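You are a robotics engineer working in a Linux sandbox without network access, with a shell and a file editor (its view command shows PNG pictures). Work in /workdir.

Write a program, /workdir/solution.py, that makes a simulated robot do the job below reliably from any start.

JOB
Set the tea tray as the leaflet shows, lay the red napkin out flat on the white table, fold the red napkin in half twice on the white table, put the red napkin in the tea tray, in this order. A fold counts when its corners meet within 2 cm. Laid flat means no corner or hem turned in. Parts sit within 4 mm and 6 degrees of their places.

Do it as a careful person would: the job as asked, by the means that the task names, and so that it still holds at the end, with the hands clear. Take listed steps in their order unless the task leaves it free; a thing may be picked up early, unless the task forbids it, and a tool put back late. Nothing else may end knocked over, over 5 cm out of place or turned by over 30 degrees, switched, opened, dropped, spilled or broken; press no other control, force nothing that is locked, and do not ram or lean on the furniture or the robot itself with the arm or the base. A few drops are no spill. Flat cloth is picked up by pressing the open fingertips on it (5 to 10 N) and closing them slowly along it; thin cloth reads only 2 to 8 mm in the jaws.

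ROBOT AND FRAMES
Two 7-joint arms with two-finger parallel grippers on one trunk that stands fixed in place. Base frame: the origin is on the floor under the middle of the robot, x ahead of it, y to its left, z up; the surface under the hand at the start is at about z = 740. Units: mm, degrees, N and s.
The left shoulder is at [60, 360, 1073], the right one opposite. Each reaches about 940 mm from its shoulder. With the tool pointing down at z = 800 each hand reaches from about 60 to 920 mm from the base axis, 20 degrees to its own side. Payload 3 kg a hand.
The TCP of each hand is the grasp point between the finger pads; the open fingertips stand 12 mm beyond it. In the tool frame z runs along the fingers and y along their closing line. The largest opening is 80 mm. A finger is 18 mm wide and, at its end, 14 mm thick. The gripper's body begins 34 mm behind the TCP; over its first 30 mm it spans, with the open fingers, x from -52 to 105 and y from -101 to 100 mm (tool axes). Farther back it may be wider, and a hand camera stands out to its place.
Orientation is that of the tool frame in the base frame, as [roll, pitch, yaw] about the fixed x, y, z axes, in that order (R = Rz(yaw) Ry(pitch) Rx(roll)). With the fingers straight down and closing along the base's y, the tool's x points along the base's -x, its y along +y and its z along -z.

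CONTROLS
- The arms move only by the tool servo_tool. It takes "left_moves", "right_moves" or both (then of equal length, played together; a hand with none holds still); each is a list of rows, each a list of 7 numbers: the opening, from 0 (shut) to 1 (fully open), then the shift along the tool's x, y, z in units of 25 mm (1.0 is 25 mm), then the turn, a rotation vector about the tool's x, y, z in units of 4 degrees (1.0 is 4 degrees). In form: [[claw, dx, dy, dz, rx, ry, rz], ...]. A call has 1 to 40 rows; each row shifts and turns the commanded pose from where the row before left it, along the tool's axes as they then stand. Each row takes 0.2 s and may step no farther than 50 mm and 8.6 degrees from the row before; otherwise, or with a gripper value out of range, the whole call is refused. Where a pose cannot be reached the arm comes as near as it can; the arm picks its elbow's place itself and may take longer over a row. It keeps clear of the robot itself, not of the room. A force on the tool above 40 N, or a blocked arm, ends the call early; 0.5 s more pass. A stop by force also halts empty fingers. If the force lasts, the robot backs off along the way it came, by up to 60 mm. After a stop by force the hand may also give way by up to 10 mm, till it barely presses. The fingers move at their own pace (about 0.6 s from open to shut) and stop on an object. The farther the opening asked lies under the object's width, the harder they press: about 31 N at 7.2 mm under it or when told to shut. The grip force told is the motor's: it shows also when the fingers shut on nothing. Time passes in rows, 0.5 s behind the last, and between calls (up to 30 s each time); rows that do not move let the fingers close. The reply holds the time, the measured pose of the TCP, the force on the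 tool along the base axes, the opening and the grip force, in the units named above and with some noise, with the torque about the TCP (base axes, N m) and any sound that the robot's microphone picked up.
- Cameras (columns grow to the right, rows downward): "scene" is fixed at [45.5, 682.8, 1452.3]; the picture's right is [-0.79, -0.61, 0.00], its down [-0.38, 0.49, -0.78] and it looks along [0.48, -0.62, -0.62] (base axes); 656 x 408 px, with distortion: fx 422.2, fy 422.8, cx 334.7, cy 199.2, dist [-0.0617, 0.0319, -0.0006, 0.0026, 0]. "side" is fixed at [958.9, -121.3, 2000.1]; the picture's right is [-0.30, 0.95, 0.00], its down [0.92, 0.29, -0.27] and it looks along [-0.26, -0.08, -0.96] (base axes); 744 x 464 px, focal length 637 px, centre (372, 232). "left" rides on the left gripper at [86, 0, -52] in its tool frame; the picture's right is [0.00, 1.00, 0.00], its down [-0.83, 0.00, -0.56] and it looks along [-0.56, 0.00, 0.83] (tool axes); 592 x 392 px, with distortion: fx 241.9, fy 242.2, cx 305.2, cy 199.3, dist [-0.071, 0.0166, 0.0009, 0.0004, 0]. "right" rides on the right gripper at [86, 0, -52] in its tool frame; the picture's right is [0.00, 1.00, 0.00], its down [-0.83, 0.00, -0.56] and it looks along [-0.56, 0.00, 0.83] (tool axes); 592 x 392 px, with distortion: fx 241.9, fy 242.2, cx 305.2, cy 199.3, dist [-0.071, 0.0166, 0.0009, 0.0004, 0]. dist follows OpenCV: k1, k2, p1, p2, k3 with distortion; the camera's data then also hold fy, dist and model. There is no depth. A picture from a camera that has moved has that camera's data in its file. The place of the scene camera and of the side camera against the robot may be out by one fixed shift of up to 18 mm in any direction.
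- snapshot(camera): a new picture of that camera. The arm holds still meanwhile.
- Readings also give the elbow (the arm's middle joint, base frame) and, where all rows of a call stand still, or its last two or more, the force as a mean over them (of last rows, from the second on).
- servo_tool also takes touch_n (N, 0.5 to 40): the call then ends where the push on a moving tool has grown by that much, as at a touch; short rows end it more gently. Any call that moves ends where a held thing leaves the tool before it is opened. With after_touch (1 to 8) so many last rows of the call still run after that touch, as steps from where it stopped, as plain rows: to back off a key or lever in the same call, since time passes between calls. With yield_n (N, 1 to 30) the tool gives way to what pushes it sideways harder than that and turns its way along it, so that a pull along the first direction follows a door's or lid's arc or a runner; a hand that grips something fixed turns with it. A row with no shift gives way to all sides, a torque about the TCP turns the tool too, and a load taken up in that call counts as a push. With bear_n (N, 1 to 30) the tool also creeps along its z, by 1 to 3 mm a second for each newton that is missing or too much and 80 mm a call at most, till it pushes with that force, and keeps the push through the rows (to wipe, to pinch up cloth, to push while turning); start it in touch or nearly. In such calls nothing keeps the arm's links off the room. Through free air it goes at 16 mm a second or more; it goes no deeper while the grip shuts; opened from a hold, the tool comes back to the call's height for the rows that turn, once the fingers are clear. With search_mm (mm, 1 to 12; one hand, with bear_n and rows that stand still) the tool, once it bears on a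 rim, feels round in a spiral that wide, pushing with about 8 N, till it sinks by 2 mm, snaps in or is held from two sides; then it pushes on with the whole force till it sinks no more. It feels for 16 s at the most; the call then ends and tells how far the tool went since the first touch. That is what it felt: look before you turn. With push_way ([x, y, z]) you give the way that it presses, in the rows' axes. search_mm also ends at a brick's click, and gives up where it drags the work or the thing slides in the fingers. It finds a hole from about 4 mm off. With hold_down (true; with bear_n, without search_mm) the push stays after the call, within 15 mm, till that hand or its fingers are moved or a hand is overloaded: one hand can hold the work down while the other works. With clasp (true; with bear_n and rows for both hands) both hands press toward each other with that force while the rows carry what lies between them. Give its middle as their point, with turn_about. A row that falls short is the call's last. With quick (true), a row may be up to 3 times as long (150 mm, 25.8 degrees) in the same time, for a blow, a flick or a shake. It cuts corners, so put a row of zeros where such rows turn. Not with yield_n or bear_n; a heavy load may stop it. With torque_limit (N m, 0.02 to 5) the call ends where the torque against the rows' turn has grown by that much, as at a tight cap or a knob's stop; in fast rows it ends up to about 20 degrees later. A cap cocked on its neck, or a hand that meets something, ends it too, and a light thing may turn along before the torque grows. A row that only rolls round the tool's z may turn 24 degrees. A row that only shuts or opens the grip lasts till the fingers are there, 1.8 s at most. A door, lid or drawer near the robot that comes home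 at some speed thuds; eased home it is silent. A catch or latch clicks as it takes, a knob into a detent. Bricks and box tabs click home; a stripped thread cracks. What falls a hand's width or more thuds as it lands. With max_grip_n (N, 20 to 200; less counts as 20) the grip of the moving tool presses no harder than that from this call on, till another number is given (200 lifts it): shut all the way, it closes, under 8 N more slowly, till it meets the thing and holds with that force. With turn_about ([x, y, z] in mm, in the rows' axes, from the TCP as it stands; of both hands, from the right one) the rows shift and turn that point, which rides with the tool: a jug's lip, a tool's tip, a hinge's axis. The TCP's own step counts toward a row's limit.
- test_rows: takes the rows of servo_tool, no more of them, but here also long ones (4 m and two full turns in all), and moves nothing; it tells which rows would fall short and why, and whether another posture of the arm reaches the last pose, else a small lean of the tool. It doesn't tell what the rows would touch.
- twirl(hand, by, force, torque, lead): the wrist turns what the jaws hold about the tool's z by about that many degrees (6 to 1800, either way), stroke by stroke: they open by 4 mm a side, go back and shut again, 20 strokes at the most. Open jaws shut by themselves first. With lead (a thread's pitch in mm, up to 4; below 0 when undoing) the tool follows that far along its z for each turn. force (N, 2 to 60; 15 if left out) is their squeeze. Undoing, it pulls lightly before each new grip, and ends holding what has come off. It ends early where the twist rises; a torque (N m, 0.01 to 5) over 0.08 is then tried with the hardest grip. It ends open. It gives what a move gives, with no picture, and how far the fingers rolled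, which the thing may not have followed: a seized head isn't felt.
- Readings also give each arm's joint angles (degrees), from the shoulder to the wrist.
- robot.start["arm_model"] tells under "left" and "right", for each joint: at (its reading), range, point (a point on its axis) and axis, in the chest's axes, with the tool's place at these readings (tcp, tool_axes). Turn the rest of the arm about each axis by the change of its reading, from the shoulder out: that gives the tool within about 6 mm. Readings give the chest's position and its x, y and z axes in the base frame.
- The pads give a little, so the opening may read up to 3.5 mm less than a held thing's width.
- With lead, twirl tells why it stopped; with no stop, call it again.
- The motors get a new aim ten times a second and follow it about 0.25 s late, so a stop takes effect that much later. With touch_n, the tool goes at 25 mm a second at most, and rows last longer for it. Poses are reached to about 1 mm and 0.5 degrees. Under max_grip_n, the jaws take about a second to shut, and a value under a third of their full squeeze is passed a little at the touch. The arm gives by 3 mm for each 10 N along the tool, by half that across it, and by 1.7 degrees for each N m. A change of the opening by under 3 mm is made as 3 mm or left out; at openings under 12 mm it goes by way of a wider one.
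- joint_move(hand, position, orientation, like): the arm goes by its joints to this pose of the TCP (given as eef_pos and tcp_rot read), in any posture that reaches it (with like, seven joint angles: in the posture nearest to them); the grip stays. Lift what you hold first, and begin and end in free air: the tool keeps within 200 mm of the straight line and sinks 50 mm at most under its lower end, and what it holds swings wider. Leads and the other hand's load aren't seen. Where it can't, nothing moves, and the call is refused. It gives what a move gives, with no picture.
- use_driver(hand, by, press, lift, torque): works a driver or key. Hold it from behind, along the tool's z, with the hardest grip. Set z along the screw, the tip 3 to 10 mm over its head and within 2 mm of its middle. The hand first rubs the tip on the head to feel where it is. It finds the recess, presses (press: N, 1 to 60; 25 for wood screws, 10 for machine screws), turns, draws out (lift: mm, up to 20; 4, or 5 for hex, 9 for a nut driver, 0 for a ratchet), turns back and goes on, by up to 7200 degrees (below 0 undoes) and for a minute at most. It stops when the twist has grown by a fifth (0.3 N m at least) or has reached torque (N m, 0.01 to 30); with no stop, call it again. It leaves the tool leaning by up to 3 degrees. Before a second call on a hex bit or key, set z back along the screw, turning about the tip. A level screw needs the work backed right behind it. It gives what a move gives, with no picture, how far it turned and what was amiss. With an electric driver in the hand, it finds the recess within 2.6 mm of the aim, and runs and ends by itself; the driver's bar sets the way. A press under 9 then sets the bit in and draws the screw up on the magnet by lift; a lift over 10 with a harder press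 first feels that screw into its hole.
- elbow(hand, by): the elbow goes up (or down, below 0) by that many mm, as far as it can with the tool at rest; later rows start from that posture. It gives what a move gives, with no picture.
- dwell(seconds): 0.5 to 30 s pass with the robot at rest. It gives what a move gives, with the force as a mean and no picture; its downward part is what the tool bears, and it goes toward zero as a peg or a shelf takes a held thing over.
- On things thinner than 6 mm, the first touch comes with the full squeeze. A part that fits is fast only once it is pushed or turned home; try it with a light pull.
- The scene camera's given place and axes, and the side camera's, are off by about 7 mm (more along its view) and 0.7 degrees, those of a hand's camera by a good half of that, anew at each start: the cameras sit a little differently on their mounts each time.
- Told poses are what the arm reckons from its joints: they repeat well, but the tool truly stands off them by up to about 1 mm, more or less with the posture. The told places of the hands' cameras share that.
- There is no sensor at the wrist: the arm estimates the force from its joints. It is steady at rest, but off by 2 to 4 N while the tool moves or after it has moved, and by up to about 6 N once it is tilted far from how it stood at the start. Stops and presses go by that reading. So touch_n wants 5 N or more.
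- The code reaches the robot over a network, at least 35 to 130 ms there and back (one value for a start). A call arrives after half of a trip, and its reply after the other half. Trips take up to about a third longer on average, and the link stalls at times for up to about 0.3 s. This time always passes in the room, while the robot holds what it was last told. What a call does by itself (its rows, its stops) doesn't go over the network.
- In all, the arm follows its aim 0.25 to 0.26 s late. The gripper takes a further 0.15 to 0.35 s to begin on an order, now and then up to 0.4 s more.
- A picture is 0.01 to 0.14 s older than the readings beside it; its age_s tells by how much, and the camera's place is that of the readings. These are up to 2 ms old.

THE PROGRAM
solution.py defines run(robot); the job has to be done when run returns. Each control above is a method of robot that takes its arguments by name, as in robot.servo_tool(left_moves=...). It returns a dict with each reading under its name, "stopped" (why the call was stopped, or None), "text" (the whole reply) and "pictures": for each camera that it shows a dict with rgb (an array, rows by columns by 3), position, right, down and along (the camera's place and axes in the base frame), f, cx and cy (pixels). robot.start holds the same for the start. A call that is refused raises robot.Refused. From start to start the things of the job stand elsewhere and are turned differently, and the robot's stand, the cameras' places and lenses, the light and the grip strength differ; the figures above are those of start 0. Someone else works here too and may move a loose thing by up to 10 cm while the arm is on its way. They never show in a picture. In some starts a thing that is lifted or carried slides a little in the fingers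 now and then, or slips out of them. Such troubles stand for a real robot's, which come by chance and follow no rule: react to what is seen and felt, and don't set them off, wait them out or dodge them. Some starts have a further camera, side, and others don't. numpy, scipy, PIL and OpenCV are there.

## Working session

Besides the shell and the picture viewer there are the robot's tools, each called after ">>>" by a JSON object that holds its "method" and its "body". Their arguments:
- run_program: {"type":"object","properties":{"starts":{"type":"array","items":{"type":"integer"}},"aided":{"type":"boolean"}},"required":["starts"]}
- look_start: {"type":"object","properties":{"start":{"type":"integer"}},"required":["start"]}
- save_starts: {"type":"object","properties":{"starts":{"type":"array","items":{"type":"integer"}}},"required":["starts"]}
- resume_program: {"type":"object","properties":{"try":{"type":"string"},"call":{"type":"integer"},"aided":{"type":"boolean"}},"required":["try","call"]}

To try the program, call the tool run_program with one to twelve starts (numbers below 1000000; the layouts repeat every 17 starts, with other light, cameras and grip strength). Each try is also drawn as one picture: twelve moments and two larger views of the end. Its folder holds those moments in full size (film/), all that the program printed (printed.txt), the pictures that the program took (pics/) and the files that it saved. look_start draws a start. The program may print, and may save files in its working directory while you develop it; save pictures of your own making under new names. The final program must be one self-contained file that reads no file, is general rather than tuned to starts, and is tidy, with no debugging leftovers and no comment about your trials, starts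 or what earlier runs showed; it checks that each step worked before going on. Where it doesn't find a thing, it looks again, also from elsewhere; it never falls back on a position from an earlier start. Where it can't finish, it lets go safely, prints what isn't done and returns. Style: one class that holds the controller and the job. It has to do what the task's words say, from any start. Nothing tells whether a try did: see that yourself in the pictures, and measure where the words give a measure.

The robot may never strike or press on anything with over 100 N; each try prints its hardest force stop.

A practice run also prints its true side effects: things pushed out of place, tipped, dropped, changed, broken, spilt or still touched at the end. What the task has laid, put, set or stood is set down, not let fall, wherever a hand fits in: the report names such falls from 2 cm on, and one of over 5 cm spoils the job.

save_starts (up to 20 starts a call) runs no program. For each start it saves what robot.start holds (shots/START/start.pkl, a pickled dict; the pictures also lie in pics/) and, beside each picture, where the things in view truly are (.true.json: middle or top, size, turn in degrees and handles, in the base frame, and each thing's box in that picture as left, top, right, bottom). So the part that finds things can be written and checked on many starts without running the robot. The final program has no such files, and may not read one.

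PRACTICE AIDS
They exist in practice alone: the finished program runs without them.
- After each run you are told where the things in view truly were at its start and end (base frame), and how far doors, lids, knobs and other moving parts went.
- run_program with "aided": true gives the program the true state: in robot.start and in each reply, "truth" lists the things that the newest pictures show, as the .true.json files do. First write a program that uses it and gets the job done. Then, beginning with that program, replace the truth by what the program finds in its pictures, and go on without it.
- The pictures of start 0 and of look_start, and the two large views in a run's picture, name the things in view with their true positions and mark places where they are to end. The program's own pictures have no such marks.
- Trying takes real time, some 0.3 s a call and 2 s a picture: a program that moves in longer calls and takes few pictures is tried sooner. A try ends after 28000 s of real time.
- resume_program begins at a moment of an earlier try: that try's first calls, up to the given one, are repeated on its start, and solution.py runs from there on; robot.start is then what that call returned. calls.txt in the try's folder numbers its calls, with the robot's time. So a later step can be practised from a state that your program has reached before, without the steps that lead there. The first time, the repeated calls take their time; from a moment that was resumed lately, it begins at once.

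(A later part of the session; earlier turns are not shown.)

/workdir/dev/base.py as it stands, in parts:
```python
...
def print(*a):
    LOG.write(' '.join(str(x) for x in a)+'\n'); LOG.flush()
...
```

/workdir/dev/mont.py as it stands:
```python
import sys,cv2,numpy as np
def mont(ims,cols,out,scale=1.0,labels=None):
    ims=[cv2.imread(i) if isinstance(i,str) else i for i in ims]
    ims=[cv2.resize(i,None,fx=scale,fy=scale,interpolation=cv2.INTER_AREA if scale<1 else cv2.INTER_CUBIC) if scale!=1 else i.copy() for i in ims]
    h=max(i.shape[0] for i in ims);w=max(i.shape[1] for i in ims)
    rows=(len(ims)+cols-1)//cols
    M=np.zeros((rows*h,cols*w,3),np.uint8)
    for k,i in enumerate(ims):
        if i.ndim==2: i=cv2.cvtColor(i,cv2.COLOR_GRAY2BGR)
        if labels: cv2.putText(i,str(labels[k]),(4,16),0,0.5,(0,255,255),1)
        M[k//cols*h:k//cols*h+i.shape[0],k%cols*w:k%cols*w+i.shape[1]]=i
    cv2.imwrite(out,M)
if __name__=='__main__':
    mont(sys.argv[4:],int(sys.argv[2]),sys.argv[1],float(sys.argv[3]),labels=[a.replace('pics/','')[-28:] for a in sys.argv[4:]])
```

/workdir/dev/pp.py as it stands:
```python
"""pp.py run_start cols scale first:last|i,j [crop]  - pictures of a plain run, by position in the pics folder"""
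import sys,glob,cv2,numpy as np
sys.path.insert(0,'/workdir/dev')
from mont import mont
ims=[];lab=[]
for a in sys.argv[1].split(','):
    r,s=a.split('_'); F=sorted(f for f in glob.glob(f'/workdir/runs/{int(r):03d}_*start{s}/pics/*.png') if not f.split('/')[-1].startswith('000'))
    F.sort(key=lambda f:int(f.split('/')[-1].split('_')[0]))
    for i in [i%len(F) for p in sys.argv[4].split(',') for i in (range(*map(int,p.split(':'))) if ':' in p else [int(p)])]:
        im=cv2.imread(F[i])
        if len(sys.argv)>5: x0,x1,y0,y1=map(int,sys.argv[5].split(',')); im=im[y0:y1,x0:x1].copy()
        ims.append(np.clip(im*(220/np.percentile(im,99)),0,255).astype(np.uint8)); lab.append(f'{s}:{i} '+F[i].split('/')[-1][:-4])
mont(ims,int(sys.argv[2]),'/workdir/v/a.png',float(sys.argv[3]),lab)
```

View /workdir/runs/132_start557/film.png

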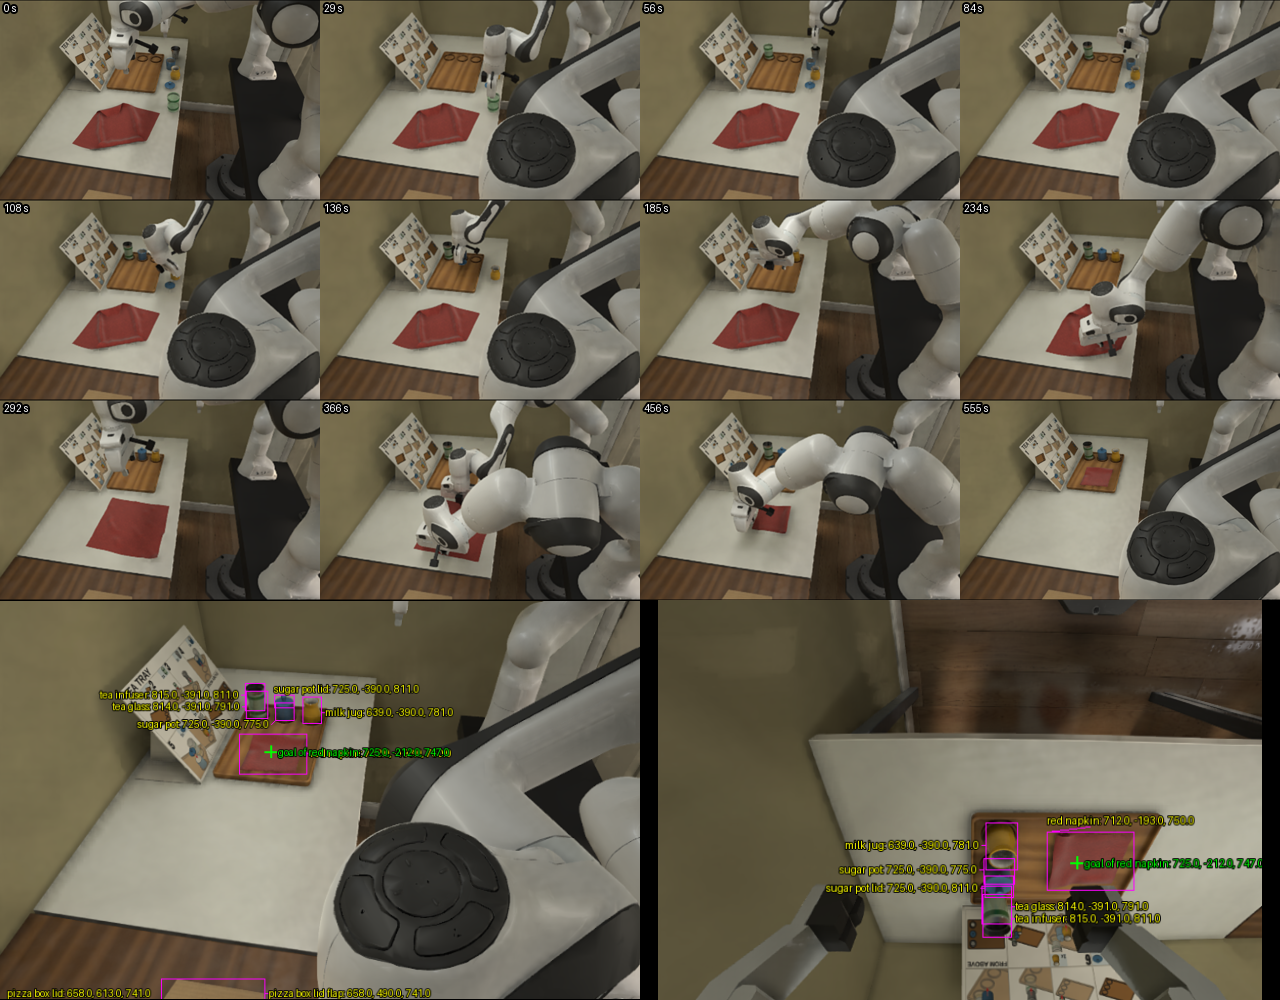

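>>> {"method": "run_program", "body": {"starts": [558,559,560,561,562,563,564,565,566,567,568,569]}}

```text
start 558: the program ran to its end; ended at 512 s after 254 calls; force stops 0; side effects: none; picture: runs/134_start558/film.png
truly, at the start (base frame, mm): tea glass middle [481.0, 67.0, 784.0], turned -71.0 degrees; tea infuser middle [461.0, -375.0, 776.0], turned 50.0 degrees; sugar pot middle [489.0, -244.0, 768.0], turned -4.0 degrees; sugar pot lid middle [465.0, -39.0, 756.0], turned 179.0 degrees; milk jug middle [492.0, -153.0, 774.0], turned -2.0 degrees; red napkin middle [675.0, 262.0, 744.0], its own corners [[701.0, 219.0, 741.0], [841.0, 388.0, 741.0], [633.0, 244.0, 741.0], [504.0, 146.0, 741.0]], 70% lying open; white table top [725.0, -67.0, 740.0], turned 90.0 degrees; tea tray top [675.0, -112.0, 747.0], turned -90.0 degrees; tea tray middle [675.0, -160.0, 750.0], turned -90.0 degrees
truly, at the end (base frame, mm): tea glass middle [761.0, -289.0, 791.0], turned -71.0 degrees; tea infuser middle [761.0, -288.0, 811.0], turned 51.0 degrees; sugar pot middle [675.0, -290.0, 775.0], turned -50.0 degrees; sugar pot lid middle [674.0, -290.0, 811.0], turned -135.0 degrees; milk jug middle [589.0, -290.0, 781.0], turned -1.0 degrees; red napkin middle [664.0, -91.0, 749.0], its own corners [[588.0, -16.0, 748.0], [592.0, -12.0, 749.0], [594.0, -24.0, 754.0], [588.0, -23.0, 748.0]], 26% lying open; white table top [725.0, -67.0, 740.0], turned 90.0 degrees; tea tray top [675.0, -112.0, 747.0], turned -90.0 degrees; pizza box right lid wing middle [491.0, 709.0, 741.0], turned to 0.0 degrees (shut 90.0, open 0.0); pizza box lid flap middle [608.0, 590.0, 741.0], turned to 0.0 degrees (shut 90.0, open 0.0); pizza box lid middle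 [608.0, 712.0, 741.0], turned to 0.0 degrees (shut 90.0, open 0.0)
truly, parts that move: pizza box right lid wing turns from 90 (shut) to 0 (open) degrees: 0 at the start, 0 to 0 on the way, 0 at the end; pizza box lid flap turns from 90 (shut) to 0 (open) degrees: 0 at the start, 0 to 0 on the way, 0 at the end; pizza box lid turns from 90 (shut) to 0 (open) degrees: 0 at the start, 0 to 0 on the way, 0 at the end; pizza box right back ear turns from 90 (shut) to 0 (open) degrees: 0 at the start, 0 to 0 on the way, 0 at the end; pizza box left lid wing turns from 90 (shut) to 0 (open) degrees: 0 at the start, 0 to 0 on the way, 0 at the end; pizza box back wall turns from 90 (shut) to 0 (open) degrees: -0 at the start, -0 to -0 on the way, -0 at the end
The tray is set, and the napkin lies folded in it.

start 559: the program ran to its end; ended at 526 s after 263 calls; force stops 0; side effects: none; picture: runs/134_start559/film.png
truly, at the start (base frame, mm): tea glass middle [387.0, 93.0, 784.0], turned 110.0 degrees; tea infuser middle [482.0, -530.0, 776.0], turned -104.0 degrees; sugar pot middle [420.0, -278.0, 768.0], turned 53.0 degrees; sugar pot lid middle [415.0, -66.0, 756.0], turned 69.0 degrees; milk jug middle [424.0, -181.0, 774.0], turned 98.0 degrees; red napkin middle [605.0, 247.0, 744.0], its own corners [[632.0, 204.0, 741.0], [772.0, 373.0, 741.0], [563.0, 229.0, 741.0], [435.0, 131.0, 741.0]], 71% lying open; white table top [675.0, -117.0, 740.0], turned 90.0 degrees; tea tray top [625.0, -162.0, 747.0], turned -90.0 degrees; tea tray middle [625.0, -210.0, 750.0], turned -90.0 degrees
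truly, at the end (base frame, mm): tea glass middle [712.0, -340.0, 791.0], turned 111.0 degrees; tea infuser middle [712.0, -340.0, 811.0], turned -104.0 degrees; sugar pot middle [625.0, -339.0, 775.0], turned 8.0 degrees; sugar pot lid middle [625.0, -339.0, 811.0], turned 128.0 degrees; milk jug middle [539.0, -339.0, 781.0], turned 99.0 degrees; red napkin middle [608.0, -146.0, 750.0], its own corners [[543.0, -59.0, 748.0], [544.0, -59.0, 749.0], [542.0, -69.0, 753.0], [550.0, -68.0, 748.0]], 27% lying open; white table top [675.0, -117.0, 740.0], turned 90.0 degrees; tea tray top [625.0, -162.0, 747.0], turned -90.0 degrees; pizza box right lid wing middle [440.0, 659.0, 741.0], turned to 0.0 degrees (shut 90.0, open 0.0); pizza box lid middle [558.0, 663.0, 741.0], turned to 0.0 degrees (shut 90.0, open 0.0); pizza box lid flap middle [558.0, 540.0, 741.0], turned to 0.0 degrees (shut 90.0, open 0.0); pizza box back wall middle [558.0, 790.0, 741.0], turned to -0.0 degrees (shut 90.0, open 0.0); pizza box left lid wing middle [675.0, 659.0, 741.0], turned to 0.0 degrees (shut 90.0, open 0.0)
truly, parts that move: pizza box right lid wing turns from 90 (shut) to 0 (open) degrees: 0 at the start, 0 to 0 on the way, 0 at the end; pizza box lid turns from 90 (shut) to 0 (open) degrees: 0 at the start, 0 to 0 on the way, 0 at the end; pizza box lid flap turns from 90 (shut) to 0 (open) degrees: 0 at the start, 0 to 0 on the way, 0 at the end; pizza box left lid wing turns from 90 (shut) to 0 (open) degrees: 0 at the start, 0 to 0 on the way, 0 at the end; pizza box right back ear turns from 90 (shut) to 0 (open) degrees: 0 at the start, 0 to 0 on the way, 0 at the end; pizza box right side turns from 90 (shut) to 0 (open) degrees: 0 at the start, 0 to 0 on the way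, 0 at the end; pizza box back wall turns from 90 (shut) to 0 (open) degrees: -0 at the start, -0 to -0 on the way, -0 at the end
The tray is set, and the napkin lies folded in it.

start 560: the program ran to its end; ended at 532 s after 260 calls; force stops 0; side effects: none; picture: runs/134_start560/film.png
truly, at the start (base frame, mm): tea glass middle [406.0, 2.0, 784.0], turned 94.0 degrees; tea infuser middle [416.0, -468.0, 776.0], turned -29.0 degrees; sugar pot middle [425.0, -294.0, 768.0], turned 115.0 degrees; sugar pot lid middle [407.0, -94.0, 756.0], turned 47.0 degrees; milk jug middle [382.0, -188.0, 774.0], turned -86.0 degrees; red napkin middle [613.0, 210.0, 744.0], its own corners [[648.0, 173.0, 741.0], [750.0, 368.0, 741.0], [577.0, 184.0, 741.0], [471.0, 61.0, 741.0]], 71% lying open; white table top [675.0, -117.0, 740.0], turned 90.0 degrees; tea tray top [625.0, -162.0, 747.0], turned -90.0 degrees; tea tray middle [625.0, -210.0, 750.0], turned -90.0 degrees; leaflet middle [879.0, -206.0, 873.0], turned -92.0 degrees
truly, at the end (base frame, mm): tea glass middle [711.0, -339.0, 791.0], turned 95.0 degrees; tea infuser middle [711.0, -339.0, 811.0], turned -29.0 degrees; sugar pot middle [625.0, -339.0, 775.0], turned 55.0 degrees; sugar pot lid middle [625.0, -339.0, 811.0], turned 137.0 degrees; milk jug middle [538.0, -340.0, 781.0], turned -86.0 degrees; red napkin middle [608.0, -144.0, 750.0], its own corners [[541.0, -64.0, 749.0], [540.0, -61.0, 750.0], [541.0, -70.0, 754.0], [545.0, -68.0, 748.0]], 26% lying open; white table top [675.0, -117.0, 740.0], turned 90.0 degrees; tea tray top [625.0, -162.0, 747.0], turned -90.0 degrees; pizza box right lid wing middle [440.0, 659.0, 741.0], turned to 0.0 degrees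 (shut 90.0, open 0.0); pizza box lid middle [558.0, 663.0, 741.0], turned to 0.0 degrees (shut 90.0, open 0.0); pizza box lid flap middle [558.0, 540.0, 741.0], turned to 0.0 degrees (shut 90.0, open 0.0); pizza box back wall middle [558.0, 790.0, 741.0], turned to -0.0 degrees (shut 90.0, open 0.0); pizza box left lid wing middle [675.0, 659.0, 741.0], turned to 0.0 degrees (shut 90.0, open 0.0)
truly, parts that move: pizza box right lid wing turns from 90 (shut) to 0 (open) degrees: 0 at the start, 0 to 0 on the way, 0 at the end; pizza box lid turns from 90 (shut) to 0 (open) degrees: 0 at the start, 0 to 0 on the way, 0 at the end; pizza box lid flap turns from 90 (shut) to 0 (open) degrees: 0 at the start, 0 to 0 on the way, 0 at the end; pizza box left lid wing turns from 90 (shut) to 0 (open) degrees: 0 at the start, 0 to 0 on the way, 0 at the end; pizza box back wall turns from 90 (shut) to 0 (open) degrees: -0 at the start, -0 to -0 on the way, -0 at the end
The tray is set, and the napkin lies folded in it.

start 561: the program ran to its end; ended at 626 s after 306 calls; force stops 0; side effects: none; picture: runs/134_start561/film.png
truly, at the start (base frame, mm): tea glass middle [531.0, 30.0, 784.0], turned -82.0 degrees; tea infuser middle [610.0, -426.0, 776.0], turned -148.0 degrees; sugar pot middle [525.0, -297.0, 768.0], turned -134.0 degrees; sugar pot lid middle [522.0, -53.0, 756.0], turned 75.0 degrees; milk jug middle [496.0, -150.0, 774.0], turned 91.0 degrees; red napkin middle [694.0, 279.0, 744.0], its own corners [[735.0, 251.0, 741.0], [798.0, 460.0, 741.0], [662.0, 246.0, 741.0], [583.0, 105.0, 741.0]], 70% lying open; white table top [775.0, -67.0, 740.0], turned 90.0 degrees; tea tray top [725.0, -112.0, 747.0], turned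 -90.0 degrees; tea tray middle [725.0, -160.0, 750.0], turned -90.0 degrees
truly, at the end (base frame, mm): tea glass middle [812.0, -289.0, 791.0], turned -81.0 degrees; tea infuser middle [813.0, -289.0, 811.0], turned 0.0 degrees; sugar pot middle [725.0, -290.0, 775.0], turned -133.0 degrees; sugar pot lid middle [724.0, -290.0, 811.0], turned 68.0 degrees; milk jug middle [640.0, -289.0, 781.0], turned 92.0 degrees; red napkin middle [711.0, -96.0, 750.0], its own corners [[642.0, -13.0, 748.0], [642.0, -14.0, 749.0], [643.0, -21.0, 756.0], [647.0, -20.0, 748.0]], 27% lying open; white table top [775.0, -67.0, 740.0], turned 90.0 degrees; tea tray top [725.0, -112.0, 747.0], turned -90.0 degrees; pizza box right lid wing middle [540.0, 709.0, 741.0], turned to 0.0 degrees (shut 90.0, open 0.0); pizza box right back ear middle [531.0, 840.0, 741.0], turned to 0.0 degrees (shut 90.0, open 0.0); pizza box lid flap middle [658.0, 590.0, 741.0], turned to 0.0 degrees (shut 90.0, open 0.0); pizza box lid middle [658.0, 713.0, 741.0], turned to 0.0 degrees (shut 90.0, open 0.0)
truly, parts that move: pizza box right lid wing turns from 90 (shut) to 0 (open) degrees: 0 at the start, 0 to 0 on the way, 0 at the end; pizza box right back ear turns from 90 (shut) to 0 (open) degrees: 0 at the start, 0 to 0 on the way, 0 at the end; pizza box lid flap turns from 90 (shut) to 0 (open) degrees: 0 at the start, 0 to 0 on the way, 0 at the end; pizza box lid turns from 90 (shut) to 0 (open) degrees: 0 at the start, 0 to 0 on the way, 0 at the end; pizza box left lid wing turns from 90 (shut) to 0 (open) degrees: 0 at the start, 0 to 0 on the way, 0 at the end; pizza box left back ear turns from 90 (shut) to 0 (open) degrees: 0 at the start, 0 to 0 on the way, 0 at the end; pizza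 box back wall turns from 90 (shut) to 0 (open) degrees: -0 at the start, -0 to -0 on the way, -0 at the end
The tray is set, and the napkin lies folded in it.

start 562: the program ran to its end; ended at 528 s after 252 calls; force stops 0; side effects: none; picture: runs/134_start562/film.png
truly, at the start (base frame, mm): tea glass middle [505.0, -33.0, 784.0], turned 56.0 degrees; tea infuser middle [534.0, -444.0, 776.0], turned 124.0 degrees; sugar pot middle [532.0, -573.0, 768.0], turned -118.0 degrees; sugar pot lid middle [513.0, -275.0, 756.0], turned -137.0 degrees; milk jug middle [499.0, -177.0, 774.0], turned 156.0 degrees; red napkin middle [755.0, 161.0, 744.0], its own corners [[794.0, 128.0, 741.0], [869.0, 336.0, 741.0], [722.0, 130.0, 741.0], [634.0, -7.0, 741.0]], 71% lying open; white table top [775.0, -167.0, 740.0], turned 90.0 degrees; tea tray top [725.0, -212.0, 747.0], turned -90.0 degrees; tea tray middle [725.0, -260.0, 750.0], turned -90.0 degrees
truly, at the end (base frame, mm): tea glass middle [811.0, -389.0, 791.0], turned 56.0 degrees; tea infuser middle [812.0, -389.0, 811.0], turned 121.0 degrees; sugar pot middle [726.0, -389.0, 775.0], turned -118.0 degrees; sugar pot lid middle [726.0, -388.0, 811.0], turned 148.0 degrees; milk jug middle [639.0, -389.0, 781.0], turned 155.0 degrees; red napkin middle [710.0, -200.0, 750.0], its own corners [[644.0, -116.0, 749.0], [643.0, -116.0, 750.0], [645.0, -124.0, 753.0], [650.0, -120.0, 748.0]], 27% lying open; white table top [775.0, -167.0, 740.0], turned 90.0 degrees; tea tray top [725.0, -212.0, 747.0], turned -90.0 degrees; pizza box right lid wing middle [540.0, 609.0, 741.0], turned to 0.0 degrees (shut 90.0, open 0.0); pizza box lid middle [658.0, 613.0, 741.0], turned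 to 0.0 degrees (shut 90.0, open 0.0); pizza box lid flap middle [658.0, 490.0, 741.0], turned to 0.0 degrees (shut 90.0, open 0.0)
truly, parts that move: pizza box right lid wing turns from 90 (shut) to 0 (open) degrees: 0 at the start, 0 to 0 on the way, 0 at the end; pizza box lid turns from 90 (shut) to 0 (open) degrees: 0 at the start, 0 to 0 on the way, 0 at the end; pizza box back wall turns from 90 (shut) to 0 (open) degrees: -0 at the start, -0 to -0 on the way, -0 at the end; pizza box lid flap turns from 90 (shut) to 0 (open) degrees: 0 at the start, 0 to 0 on the way, 0 at the end; pizza box left lid wing turns from 90 (shut) to 0 (open) degrees: 0 at the start, 0 to 0 on the way, 0 at the end
The tray is set, and the napkin lies folded in it.

start 563: the program ran to its end; ended at 559 s after 275 calls; force stops 0; side effects: none; picture: runs/134_start563/film.png
truly, at the start (base frame, mm): tea glass middle [459.0, -109.0, 784.0], turned 72.0 degrees; tea infuser middle [479.0, -538.0, 776.0], turned -97.0 degrees; sugar pot middle [464.0, -427.0, 768.0], turned -91.0 degrees; sugar pot lid middle [456.0, -192.0, 756.0], turned 86.0 degrees; milk jug middle [457.0, -340.0, 774.0], turned -67.0 degrees; red napkin middle [684.0, 133.0, 744.0], its own corners [[712.0, 90.0, 741.0], [843.0, 268.0, 741.0], [643.0, 113.0, 741.0], [520.0, 8.0, 741.0]], 71% lying open; white table top [725.0, -217.0, 740.0], turned 90.0 degrees; tea tray top [675.0, -262.0, 747.0], turned -90.0 degrees; tea tray middle [675.0, -310.0, 750.0], turned -90.0 degrees; leaflet middle [931.0, -338.0, 873.0], turned -90.0 degrees
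truly, at the end (base frame, mm): tea glass middle [760.0, -440.0, 791.0], turned 72.0 degrees; tea infuser middle [760.0, -440.0, 811.0], turned -97.0 degrees; sugar pot middle [676.0, -440.0, 775.0], turned -136.0 degrees; sugar pot lid middle [675.0, -439.0, 811.0], turned 119.0 degrees; milk jug middle [588.0, -440.0, 781.0], turned -68.0 degrees; red napkin middle [661.0, -244.0, 750.0], its own corners [[586.0, -168.0, 749.0], [589.0, -166.0, 749.0], [588.0, -175.0, 752.0], [590.0, -175.0, 748.0]], 27% lying open; white table top [725.0, -217.0, 740.0], turned 90.0 degrees; tea tray top [675.0, -262.0, 747.0], turned -90.0 degrees; pizza box right lid wing middle [490.0, 559.0, 741.0], turned to 0.0 degrees (shut 90.0, open 0.0); pizza box back wall middle [608.0, 690.0, 741.0], turned to -0.0 degrees (shut 90.0, open 0.0); pizza box lid middle [608.0, 563.0, 741.0], turned to 0.0 degrees (shut 90.0, open 0.0); pizza box lid flap middle [608.0, 440.0, 741.0], turned to 0.0 degrees (shut 90.0, open 0.0); tea tray middle [675.0, -310.0, 750.0], turned -90.0 degrees
truly, parts that move: pizza box right lid wing turns from 90 (shut) to 0 (open) degrees: 0 at the start, 0 to 0 on the way, 0 at the end; pizza box lid turns from 90 (shut) to 0 (open) degrees: 0 at the start, 0 to 0 on the way, 0 at the end; pizza box lid flap turns from 90 (shut) to 0 (open) degrees: 0 at the start, 0 to 0 on the way, 0 at the end; pizza box right back ear turns from 90 (shut) to 0 (open) degrees: 0 at the start, 0 to 0 on the way, 0 at the end; pizza box right side turns from 90 (shut) to 0 (open) degrees: 0 at the start, 0 to 0 on the way, 0 at the end; pizza box back wall turns from 90 (shut) to 0 (open) degrees: -0 at the start, -0 to -0 on the way, -0 at the end; pizza box left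 lid wing turns from 90 (shut) to 0 (open) degrees: 0 at the start, 0 to 0 on the way, 0 at the end; pizza box left back ear turns from 90 (shut) to 0 (open) degrees: 0 at the start, 0 to 0 on the way, 0 at the end
The tray is set, and the napkin lies folded in it.

start 564: the program ran to its end; ended at 513 s after 255 calls; force stops 0; side effects: none; picture: runs/134_start564/film.png
truly, at the start (base frame, mm): tea glass middle [481.0, -27.0, 784.0], turned -146.0 degrees; tea infuser middle [570.0, -508.0, 776.0], turned 27.0 degrees; sugar pot middle [539.0, -332.0, 768.0], turned 103.0 degrees; sugar pot lid middle [539.0, -120.0, 756.0], turned -78.0 degrees; milk jug middle [511.0, -244.0, 774.0], turned 112.0 degrees; red napkin middle [669.0, 195.0, 744.0], its own corners [[701.0, 156.0, 741.0], [819.0, 341.0, 741.0], [630.0, 172.0, 741.0], [514.0, 59.0, 741.0]], 71% lying open; white table top [775.0, -167.0, 740.0], turned 90.0 degrees; tea tray top [725.0, -212.0, 747.0], turned -90.0 degrees; tea tray middle [725.0, -260.0, 750.0], turned -90.0 degrees
truly, at the end (base frame, mm): tea glass middle [811.0, -388.0, 791.0], turned -146.0 degrees; tea infuser middle [811.0, -388.0, 811.0], turned 27.0 degrees; sugar pot middle [724.0, -389.0, 775.0], turned 43.0 degrees; sugar pot lid middle [724.0, -388.0, 811.0], turned -18.0 degrees; milk jug middle [639.0, -389.0, 781.0], turned 112.0 degrees; red napkin middle [710.0, -192.0, 749.0], its own corners [[640.0, -112.0, 749.0], [639.0, -114.0, 749.0], [639.0, -121.0, 751.0], [644.0, -119.0, 748.0]], 26% lying open; white table top [775.0, -167.0, 740.0], turned 90.0 degrees; tea tray top [725.0, -212.0, 747.0], turned -90.0 degrees; pizza box right lid wing middle [540.0, 609.0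, 741.0], turned to 0.0 degrees (shut 90.0, open 0.0); pizza box lid middle [658.0, 613.0, 741.0], turned to 0.0 degrees (shut 90.0, open 0.0); pizza box back wall middle [658.0, 740.0, 741.0], turned to -0.0 degrees (shut 90.0, open 0.0); pizza box lid flap middle [658.0, 490.0, 741.0], turned to 0.0 degrees (shut 90.0, open 0.0)
truly, parts that move: pizza box right lid wing turns from 90 (shut) to 0 (open) degrees: 0 at the start, 0 to 0 on the way, 0 at the end; pizza box lid turns from 90 (shut) to 0 (open) degrees: 0 at the start, 0 to 0 on the way, 0 at the end; pizza box back wall turns from 90 (shut) to 0 (open) degrees: -0 at the start, -0 to -0 on the way, -0 at the end; pizza box lid flap turns from 90 (shut) to 0 (open) degrees: 0 at the start, 0 to 0 on the way, 0 at the end; pizza box left lid wing turns from 90 (shut) to 0 (open) degrees: 0 at the start, 0 to 0 on the way, 0 at the end
The tray is set, and the napkin lies folded in it.

start 565: the program ran to its end; ended at 546 s after 272 calls; force stops 0; side effects: none; picture: runs/134_start565/film.png
truly, at the start (base frame, mm): tea glass middle [372.0, -89.0, 784.0], turned 69.0 degrees; tea infuser middle [379.0, -534.0, 776.0], turned -179.0 degrees; sugar pot middle [490.0, -608.0, 768.0], turned -135.0 degrees; sugar pot lid middle [388.0, -200.0, 756.0], turned 163.0 degrees; milk jug middle [329.0, -315.0, 774.0], turned 27.0 degrees; red napkin middle [588.0, 85.0, 744.0], its own corners [[623.0, 48.0, 741.0], [724.0, 243.0, 741.0], [551.0, 58.0, 741.0], [447.0, -65.0, 741.0]], 70% lying open; white table top [625.0, -217.0, 740.0], turned 90.0 degrees; tea tray top [575.0, -262.0, 747.0], turned -90.0 degrees; tea tray middle [575.0, -310.0, 750.0], turned -90.0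 degrees; leaflet middle [846.0, -321.0, 873.0], turned -89.0 degrees
truly, at the end (base frame, mm): tea glass middle [662.0, -438.0, 791.0], turned 69.0 degrees; tea infuser middle [662.0, -438.0, 811.0], turned -179.0 degrees; sugar pot middle [575.0, -439.0, 775.0], turned -135.0 degrees; sugar pot lid middle [575.0, -438.0, 811.0], turned -122.0 degrees; milk jug middle [489.0, -439.0, 781.0], turned 28.0 degrees; red napkin middle [556.0, -251.0, 750.0], its own corners [[490.0, -164.0, 748.0], [491.0, -164.0, 749.0], [492.0, -172.0, 752.0], [498.0, -176.0, 748.0]], 27% lying open; white table top [625.0, -217.0, 740.0], turned 90.0 degrees; tea tray top [575.0, -262.0, 747.0], turned -90.0 degrees; pizza box right back ear middle [381.0, 690.0, 741.0], turned to 0.0 degrees (shut 90.0, open 0.0); pizza box right lid wing middle [390.0, 559.0, 741.0], turned to 0.0 degrees (shut 90.0, open 0.0); pizza box back wall middle [508.0, 690.0, 741.0], turned to -0.0 degrees (shut 90.0, open 0.0); pizza box lid middle [508.0, 563.0, 741.0], turned to 0.0 degrees (shut 90.0, open 0.0); pizza box right side middle [381.0, 822.0, 741.0], turned to 0.0 degrees (shut 90.0, open 0.0); pizza box middle [508.0, 822.0, 741.0], turned -180.0 degrees; tea tray middle [575.0, -310.0, 750.0], turned -90.0 degrees; pizza box lid flap middle [508.0, 440.0, 741.0], turned to 0.0 degrees (shut 90.0, open 0.0)
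truly, parts that move: pizza box right back ear turns from 90 (shut) to 0 (open) degrees: 0 at the start, 0 to 0 on the way, 0 at the end; pizza box right lid wing turns from 90 (shut) to 0 (open) degrees: 0 at the start, 0 to 0 on the way, 0 at the end; pizza box back wall turns from 90 (shut) to 0 (open) degrees: -0 at the start, -0 to -0 on the way, -0 at the end; pizza box lid turns from 90 (shut) to 0 (open) degrees: 0 at the start, 0 to 0 on the way, 0 at the end; pizza box right side turns from 90 (shut) to 0 (open) degrees: 0 at the start, 0 to 0 on the way, 0 at the end; pizza box lid flap turns from 90 (shut) to 0 (open) degrees: 0 at the start, 0 to 0 on the way, 0 at the end; pizza box left lid wing turns from 90 (shut) to 0 (open) degrees: 0 at the start, 0 to 0 on the way, 0 at the end; pizza box left back ear turns from 90 (shut) to 0 (open) degrees: 0 at the start, 0 to 0 on the way, 0 at the end
The tray is set, and the napkin lies folded in it.

start 566: the program ran to its end; ended at 524 s after 258 calls; force stops 0; side effects: none; picture: runs/134_start566/film.png
truly, at the start (base frame, mm): tea glass middle [466.0, -47.0, 784.0], turned -137.0 degrees; tea infuser middle [492.0, -502.0, 776.0], turned -153.0 degrees; sugar pot middle [471.0, -365.0, 768.0], turned -169.0 degrees; sugar pot lid middle [452.0, -154.0, 756.0], turned -41.0 degrees; milk jug middle [461.0, -252.0, 774.0], turned 153.0 degrees; red napkin middle [624.0, 192.0, 744.0], its own corners [[663.0, 162.0, 741.0], [733.0, 370.0, 741.0], [591.0, 160.0, 741.0], [507.0, 21.0, 741.0]], 71% lying open; white table top [725.0, -167.0, 740.0], turned 90.0 degrees; tea tray top [675.0, -212.0, 747.0], turned -90.0 degrees; tea tray middle [675.0, -260.0, 750.0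], turned -90.0 degrees
truly, at the end (base frame, mm): tea glass middle [762.0, -389.0, 791.0], turned -136.0 degrees; tea infuser middle [763.0, -388.0, 811.0], turned -152.0 degrees; sugar pot middle [674.0, -389.0, 775.0], turned 147.0 degrees; sugar pot lid middle [675.0, -389.0, 811.0], turned 35.0 degrees; milk jug middle [588.0, -390.0, 781.0], turned 153.0 degrees; red napkin middle [662.0, -190.0, 750.0], its own corners [[585.0, -115.0, 749.0], [586.0, -116.0, 750.0], [589.0, -123.0, 753.0], [589.0, -121.0, 748.0]], 26% lying open; white table top [725.0, -167.0, 740.0], turned 90.0 degrees; tea tray top [675.0, -212.0, 747.0], turned -90.0 degrees; pizza box right lid wing middle [491.0, 609.0, 741.0], turned to 0.0 degrees (shut 90.0, open 0.0); pizza box right back ear middle [481.0, 740.0, 741.0], turned to 0.0 degrees (shut 90.0, open 0.0); pizza box lid middle [608.0, 612.0, 741.0], turned to 0.0 degrees (shut 90.0, open 0.0); pizza box back wall middle [608.0, 739.0, 741.0], turned to -0.0 degrees (shut 90.0, open 0.0); pizza box lid flap middle [608.0, 490.0, 741.0], turned to 0.0 degrees (shut 90.0, open 0.0)
truly, parts that move: pizza box right lid wing turns from 90 (shut) to 0 (open) degrees: 0 at the start, 0 to 0 on the way, 0 at the end; pizza box right back ear turns from 90 (shut) to 0 (open) degrees: 0 at the start, 0 to 0 on the way, 0 at the end; pizza box lid turns from 90 (shut) to 0 (open) degrees: 0 at the start, 0 to 0 on the way, 0 at the end; pizza box back wall turns from 90 (shut) to 0 (open) degrees: -0 at the start, -0 to -0 on the way, -0 at the end; pizza box lid flap turns from 90 (shut) to 0 (open) degrees: 0 at the start, 0 to 0 on the way, 0 at the end; pizza box left lid wing turns from 90 (shut) to 0 (open) degrees: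 0 at the start, 0 to 0 on the way, 0 at the end
The tray is set, and the napkin lies folded in it.

start 567: the program ran to its end; ended at 511 s after 247 calls; force stops 0; side effects: none; picture: runs/134_start567/film.png
truly, at the start (base frame, mm): tea glass middle [416.0, 10.0, 784.0], turned 124.0 degrees; tea infuser middle [437.0, -465.0, 776.0], turned 53.0 degrees; sugar pot middle [417.0, -356.0, 768.0], turned 29.0 degrees; sugar pot lid middle [424.0, -104.0, 756.0], turned 105.0 degrees; milk jug middle [437.0, -193.0, 774.0], turned 101.0 degrees; red napkin middle [546.0, 214.0, 744.0], its own corners [[584.0, 180.0, 741.0], [671.0, 381.0, 741.0], [512.0, 185.0, 741.0], [416.0, 53.0, 741.0]], 70% lying open; white table top [675.0, -117.0, 740.0], turned 90.0 degrees; tea tray top [625.0, -162.0, 747.0], turned -90.0 degrees; tea tray middle [625.0, -210.0, 750.0], turned -90.0 degrees
truly, at the end (base frame, mm): tea glass middle [712.0, -339.0, 791.0], turned 124.0 degrees; tea infuser middle [712.0, -338.0, 811.0], turned 53.0 degrees; sugar pot middle [624.0, -339.0, 775.0], turned 29.0 degrees; sugar pot lid middle [623.0, -338.0, 811.0], turned -180.0 degrees; milk jug middle [539.0, -339.0, 781.0], turned 102.0 degrees; red napkin middle [608.0, -148.0, 750.0], its own corners [[538.0, -66.0, 748.0], [540.0, -66.0, 750.0], [544.0, -75.0, 755.0], [543.0, -71.0, 748.0]], 27% lying open; white table top [675.0, -117.0, 740.0], turned 90.0 degrees; tea tray top [625.0, -162.0, 747.0], turned -90.0 degrees; pizza box right lid wing middle [440.0, 659.0, 741.0], turned to 0.0 degrees (shut 90.0, open 0.0); pizza box right back ear middle [431.0, 790.0, 741.0], turned to 0.0 degrees (shut 90.0, open 0.0); pizza box lid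 middle [558.0, 663.0, 741.0], turned to 0.0 degrees (shut 90.0, open 0.0); pizza box lid flap middle [558.0, 540.0, 741.0], turned to 0.0 degrees (shut 90.0, open 0.0); pizza box back wall middle [558.0, 790.0, 741.0], turned to -0.0 degrees (shut 90.0, open 0.0); pizza box left lid wing middle [675.0, 659.0, 741.0], turned to 0.0 degrees (shut 90.0, open 0.0); pizza box right side middle [430.0, 922.0, 741.0], turned to 0.0 degrees (shut 90.0, open 0.0)
truly, parts that move: pizza box right lid wing turns from 90 (shut) to 0 (open) degrees: 0 at the start, 0 to 0 on the way, 0 at the end; pizza box right back ear turns from 90 (shut) to 0 (open) degrees: 0 at the start, 0 to 0 on the way, 0 at the end; pizza box lid turns from 90 (shut) to 0 (open) degrees: 0 at the start, 0 to 0 on the way, 0 at the end; pizza box lid flap turns from 90 (shut) to 0 (open) degrees: 0 at the start, 0 to 0 on the way, 0 at the end; pizza box back wall turns from 90 (shut) to 0 (open) degrees: -0 at the start, -0 to -0 on the way, -0 at the end; pizza box right side turns from 90 (shut) to 0 (open) degrees: 0 at the start, 0 to 0 on the way, 0 at the end; pizza box left lid wing turns from 90 (shut) to 0 (open) degrees: 0 at the start, 0 to 0 on the way, 0 at the end
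The tray is set, and the napkin lies folded in it.

start 568: the program ran to its end; ended at 617 s after 301 calls; force stops 0; side effects: none; picture: runs/134_start568/film.png
truly, at the start (base frame, mm): tea glass middle [322.0, 116.0, 784.0], turned -125.0 degrees; tea infuser middle [422.0, -413.0, 776.0], turned 170.0 degrees; sugar pot middle [342.0, -216.0, 768.0], turned 89.0 degrees; sugar pot lid middle [290.0, 19.0, 756.0], turned -133.0 degrees; milk jug middle [325.0, -80.0, 774.0], turned 97.0 degrees; red napkin middle [442.0, 328.0, 744.0], its own corners [[479.0, 292.0, 741.0], [579.0, 487.0, 741.0], [405.0, 302.0, 741.0], [301.0, 179.0, 741.0]], 70% lying open; white table top [575.0, -17.0, 740.0], turned 90.0 degrees; tea tray top [525.0, -62.0, 747.0], turned -90.0 degrees; leaflet middle [782.0, -232.0, 873.0], turned -88.0 degrees; tea tray middle [525.0, -110.0, 750.0], turned -90.0 degrees
truly, at the end (base frame, mm): tea glass middle [611.0, -239.0, 791.0], turned -126.0 degrees; tea infuser middle [612.0, -238.0, 811.0], turned 62.0 degrees; sugar pot middle [525.0, -238.0, 775.0], turned -1.0 degrees; sugar pot lid middle [525.0, -237.0, 811.0], turned -88.0 degrees; milk jug middle [439.0, -240.0, 781.0], turned 101.0 degrees; red napkin middle [512.0, -41.0, 750.0], its own corners [[438.0, 36.0, 749.0], [439.0, 35.0, 750.0], [444.0, 28.0, 755.0], [440.0, 30.0, 748.0]], 26% lying open; white table top [575.0, -17.0, 740.0], turned 90.0 degrees; tea tray top [525.0, -62.0, 747.0], turned -90.0 degrees; pizza box lid flap middle [458.0, 640.0, 741.0], turned to 0.0 degrees (shut 90.0, open 0.0); pizza box right lid wing middle [340.0, 759.0, 741.0], turned to 0.0 degrees (shut 90.0, open 0.0); pizza box lid middle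 [458.0, 763.0, 741.0], turned to 0.0 degrees (shut 90.0, open 0.0); pizza box left lid wing middle [575.0, 759.0, 741.0], turned to 0.0 degrees (shut 90.0, open 0.0); pizza box back wall middle [458.0, 890.0, 741.0], turned to -0.0 degrees (shut 90.0, open 0.0); pizza box left back ear middle [585.0, 890.0, 741.0], turned to 0.0 degrees (shut 90.0, open 0.0)
truly, parts that move: pizza box lid flap turns from 90 (shut) to 0 (open) degrees: 0 at the start, 0 to 0 on the way, 0 at the end; pizza box lid turns from 90 (shut) to 0 (open) degrees: 0 at the start, 0 to 0 on the way, 0 at the end; pizza box left lid wing turns from 90 (shut) to 0 (open) degrees: 0 at the start, 0 to 0 on the way, 0 at the end; pizza box back wall turns from 90 (shut) to 0 (open) degrees: -0 at the start, -0 to -0 on the way, -0 at the end; pizza box left back ear turns from 90 (shut) to 0 (open) degrees: 0 at the start, 0 to 0 on the way, 0 at the end; pizza box right lid wing turns from 90 (shut) to 0 (open) degrees: 0 at the start, 0 to 0 on the way, 0 at the end
The tray is set, and the napkin lies folded in it.

start 569: the program ran to its end; ended at 557 s after 275 calls; force stops 0; side effects: none; picture: runs/134_start569/film.png
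truly, at the start (base frame, mm): tea glass middle [434.0, -35.0, 784.0], turned 114.0 degrees; tea infuser middle [467.0, -451.0, 776.0], turned 146.0 degrees; sugar pot middle [435.0, -319.0, 768.0], turned 94.0 degrees; sugar pot lid middle [401.0, -123.0, 756.0], turned 77.0 degrees; milk jug middle [443.0, -208.0, 774.0], turned -90.0 degrees; red napkin middle [637.0, 171.0, 744.0], its own corners [[671.0, 133.0, 741.0], [777.0, 326.0, 741.0], [600.0, 146.0, 741.0], [492.0, 25.0, 741.0]], 70% lying open; white table top [675.0, -117.0, 740.0], turned 90.0 degrees; tea tray top [625.0, -162.0, 747.0], turned -90.0 degrees; tea tray middle [625.0, -210.0, 750.0], turned -90.0 degrees; leaflet middle [892.0, -188.0, 873.0], turned -89.0 degrees; pizza box lid flap middle [558.0, 540.0, 741.0], turned to 0.0 degrees (shut 90.0, open 0.0)
truly, at the end (base frame, mm): tea glass middle [710.0, -339.0, 791.0], turned 51.0 degrees; tea infuser middle [711.0, -339.0, 811.0], turned 147.0 degrees; sugar pot middle [625.0, -339.0, 775.0], turned 64.0 degrees; sugar pot lid middle [625.0, -338.0, 811.0], turned 123.0 degrees; milk jug middle [539.0, -340.0, 781.0], turned -90.0 degrees; red napkin middle [610.0, -143.0, 750.0], its own corners [[537.0, -66.0, 748.0], [537.0, -65.0, 749.0], [538.0, -74.0, 754.0], [543.0, -74.0, 748.0]], 26% lying open; white table top [675.0, -117.0, 740.0], turned 90.0 degrees; tea tray top [625.0, -162.0, 747.0], turned -90.0 degrees; pizza box right lid wing middle [441.0, 659.0, 741.0], turned to 0.0 degrees (shut 90.0, open 0.0); pizza box right back ear middle [431.0, 790.0, 741.0], turned to 0.0 degrees (shut 90.0, open 0.0); pizza box lid middle [558.0, 662.0, 741.0], turned to 0.0 degrees (shut 90.0, open 0.0); pizza box lid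 flap middle [558.0, 540.0, 741.0], turned to 0.0 degrees (shut 90.0, open 0.0); pizza box back wall middle [558.0, 789.0, 741.0], turned to -0.0 degrees (shut 90.0, open 0.0); pizza box left lid wing middle [675.0, 659.0, 741.0], turned to 0.0 degrees (shut 90.0, open 0.0); pizza box right side middle [431.0, 922.0, 741.0], turned to 0.0 degrees (shut 90.0, open 0.0)
truly, parts that move: pizza box lid flap turns from 90 (shut) to 0 (open) degrees: 0 at the start, 0 to 0 on the way, 0 at the end; pizza box right lid wing turns from 90 (shut) to 0 (open) degrees: 0 at the start, 0 to 0 on the way, 0 at the end; pizza box right back ear turns from 90 (shut) to 0 (open) degrees: 0 at the start, 0 to 0 on the way, 0 at the end; pizza box lid turns from 90 (shut) to 0 (open) degrees: 0 at the start, 0 to 0 on the way, 0 at the end; pizza box back wall turns from 90 (shut) to 0 (open) degrees: -0 at the start, -0 to -0 on the way, -0 at the end; pizza box left lid wing turns from 90 (shut) to 0 (open) degrees: 0 at the start, 0 to 0 on the way, 0 at the end; pizza box left back ear turns from 90 (shut) to 0 (open) degrees: 0 at the start, 0 to 0 on the way, 0 at the end; pizza box right side turns from 90 (shut) to 0 (open) degrees: 0 at the start, 0 to 0 on the way, 0 at the end
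The tray is set, and the napkin lies folded in it.
```

```bash
cd /workdir; python3 - <<'EOF'
import numpy as np, itertools
D={558:((675,-160),[(761,-289),(761,-288),(675,-290),(674,-290),(589,-290)],[[588,-16,748],[592,-12,749],[594,-24,754],[588,-23,748]]),
559:((625,-210),[(712,-340),(712,-340),(625,-339),(625,-339),(539,-339)],[[543,-59,748],[544,-59,749],[542,-69,753],[550,-68,748]]),
560:((625,-210),[(711,-339),(711,-339),(625,-339),(625,-339),(538,-340)],[[541,-64,749],[540,-61,750],[541,-70,754],[545,-68,748]]),
561:((725,-160),[(812,-289),(813,-289),(725,-290),(724,-290),(640,-289)],[[642,-13,748],[642,-14,749],[643,-21,756],[647,-20,748]]),
562:((725,-260),[(811,-389),(812,-389),(726,-389),(726,-388),(639,-389)],[[644,-116,749],[643,-116,750],[645,-124,753],[650,-120,748]]),
563:((675,-310),[(760,-440),(760,-440),(676,-440),(675,-439),(588,-440)],[[586,-168,749],[589,-166,749],[588,-175,752],[590,-175,748]]),
564:((725,-260),[(811,-388),(811,-388),(724,-389),(724,-388),(639,-389)],[[640,-112,749],[639,-114,749],[639,-121,751],[644,-119,748]]),
565:((575,-310),[(662,-438),(662,-438),(575,-439),(575,-438),(489,-439)],[[490,-164,748],[491,-164,749],[492,-172,752],[498,-176,748]]),
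566:((675,-260),[(762,-389),(763,-388),(674,-389),(675,-389),(588,-390)],[[585,-115,749],[586,-116,750],[589,-123,753],[589,-121,748]]),
567:((625,-210),[(712,-339),(712,-338),(624,-339),(623,-338),(539,-339)],[[538,-66,748],[540,-66,750],[544,-75,755],[543,-71,748]]),
568:((525,-110),[(611,-239),(612,-238),(525,-238),(525,-237),(439,-240)],[[438,36,749],[439,35,750],[444,28,755],[440,30,748]]),
569:((625,-210),[(710,-339),(711,-339),(625,-339),(625,-338),(539,-340)],[[537,-66,748],[537,-65,749],[538,-74,754],[543,-74,748]])}
for s,(t,p,c) in D.items():
    g=np.array(t)+np.array([[86.5,-129]]*2+[[0,-129]]*2+[[-86.5,-129]])
    c=np.array(c,float)
    print(s,'parts %.1f'%np.linalg.norm(np.array(p)-g,axis=1).max(),'corners %.1f'%max(np.linalg.norm(a-b) for a,b in itertools.combinations(c,2)))
import glob
for s in D:
    F=sorted((f for f in glob.glob(f'runs/134_start{s}/pics/*.png') if '/000' not in f),key=lambda f:int(f.split('/')[-1].split('_')[0]))
    print(s,''.join(f.split('_')[-1][0] for f in F))
import cv2
ims=[]
for s in D:
    im=cv2.imread(f'/workdir/runs/134_start{s}/film.png')[600:,640:]
    im=cv2.resize(im[150:360,130:560],(400,196),interpolation=cv2.INTER_AREA)
    cv2.putText(im,str(s),(5,20),0,0.7,(0,255,255),2); ims.append(im)
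cv2.imwrite('/workdir/v/b.png',np.vstack([np.hstack(ims[i:i+3]) for i in (0,3,6,9)]))
EOF
ls dev | head -80
```

```text
558 parts 1.4 corners 13.2
559 parts 1.1 corners 11.4
560 parts 1.1 corners 9.9
561 parts 1.5 corners 11.4
562 parts 1.4 corners 9.0
563 parts 1.8 corners 9.5
564 parts 1.4 corners 9.3
565 parts 1.1 corners 14.4
566 parts 1.8 corners 9.8
567 parts 2.2 corners 12.9
568 parts 2.0 corners 11.7
569 parts 1.5 corners 10.9
558 rrrrrrrrrrrrrrrrrrrrrrrrrrllllllllllllllllllllllllrrrrrrr
559 rrrrrrrrrrrrrrrrrrrrrrrrrrlllllllllllllllllllllrrrrrrrrrrrrr
560 rrrrrrrrrrrrrrrrrrrrrrrrrrlllllllllllllllllllrrrrrrrrrrrrr
561 rrrrrrrrrrrrrrrrrrrrrrrrrrrrrrrrrrrrrrlllllllllllllllllllllllllrrrrrrr
562 rrrrrrrrrrrrrrrrrrrrrrrrrrrlllllllllllllllllllllllllrrrrrrr
563 rrrrrrrrrrrrrrrrrrrrrrrrrrrrrrrllllllllllllllllllllrrrrrrrrrrrrr
564 rrrrrrrrrrrrrrrrrrrrrrrrrlllllllllllllllllllllllllrrrrrrr
565 rrrrrrrrrrrrrrrrrrrrrrrrrrrrlllllllllllllllllllrrrrrrrrrrrrr
566 rrrrrrrrrrrrrrrrrrrrrrrrrrlllllllllllllllllllrrrrrrrrrrrrr
567 rrrrrrrrrrrrrrrrrrrrrrrrrrlllllllllllllllllrrrrrrrrrrrrr
568 rrrrrrrrrrrrrrrrrrrrrrrrrrrrrrrrrrrrrlllllllllllllllllllrrrrrrrrrrrrr
569 rrrrrrrrrrrrrrrrrrrrrrrrrrrrrrrrrlllllllllllllllllrrrrrrrrrrrrr
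after.py
all.py
base.py
c.py
calib.py
cam.py
clean_v1.py
clean_v2.py
clean_v3.py
clean_v4.py
clean_v5.py
cnt
col.py
e1.py
e10.py
e11.py
e12.py
e13.py
e14.py
e15.py
e16.py
e17.py
e18.py
e19.py
e2.py
e20.py
e21.py
e22.py
e23.py
e24.py
e25.py
e26.py
e27.py
e28.py
e29.py
e3.py
e30.py
e31.py
e32.py
e33.py
e34.py
e35.py
e36.py
e37.py
e38.py
e39.py
e4.py
e40.py
e41.py
e42.py
e43.py
e44.py
e45.py
e46.py
e47.py
e48.py
e49.py
e5.py
e50.py
e51.py
e53.py
e54.py
e55.py
e56.py
e57.py
e58.py
e59.py
e6.py
e60.py
e7.py
e8.py
e9.py
ed.py
edge1.py
f2.py
f3.py
flip.py
g.sh
hook.py
jaw.py
```

View /workdir/v/b.png

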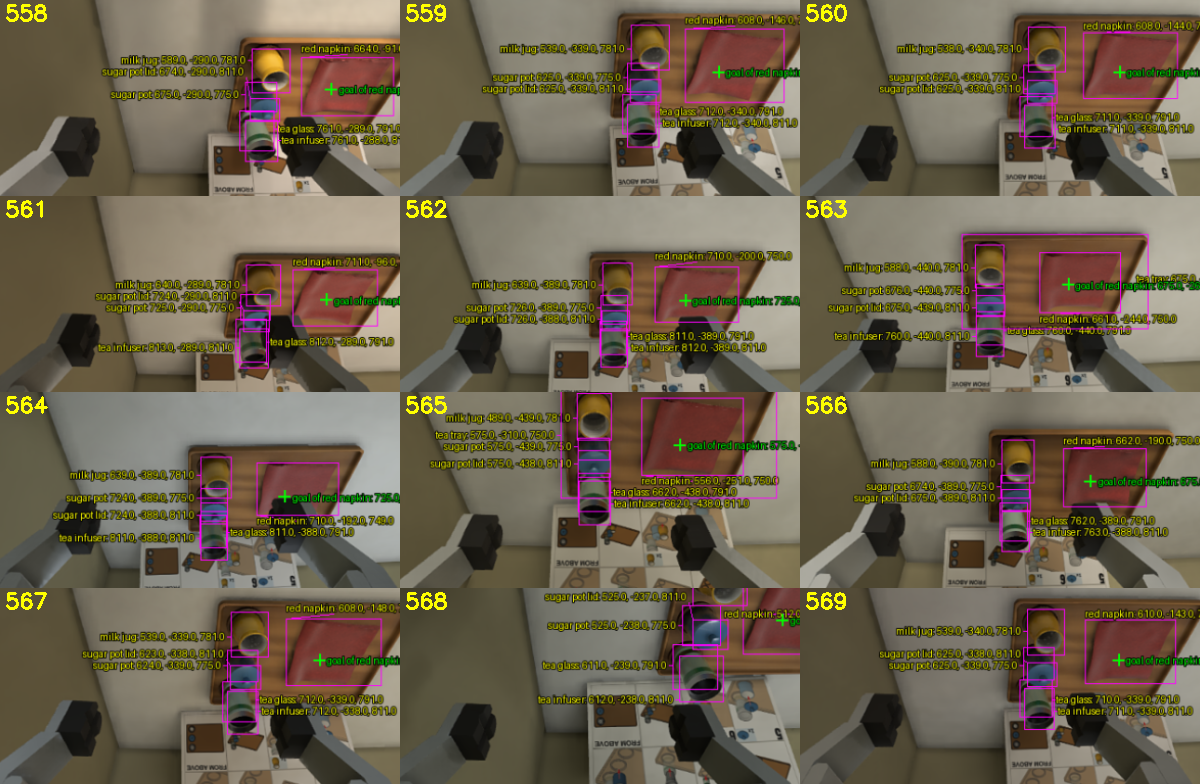

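```bash
cd /workdir; python3 dev/pp.py 134_561,134_568 7 0.37 11:25; cp v/a.png v/c.png; python3 dev/pp.py 134_563,134_569 7 0.37 7:21; cp v/a.png v/d.png
```

```text
(no output)
```

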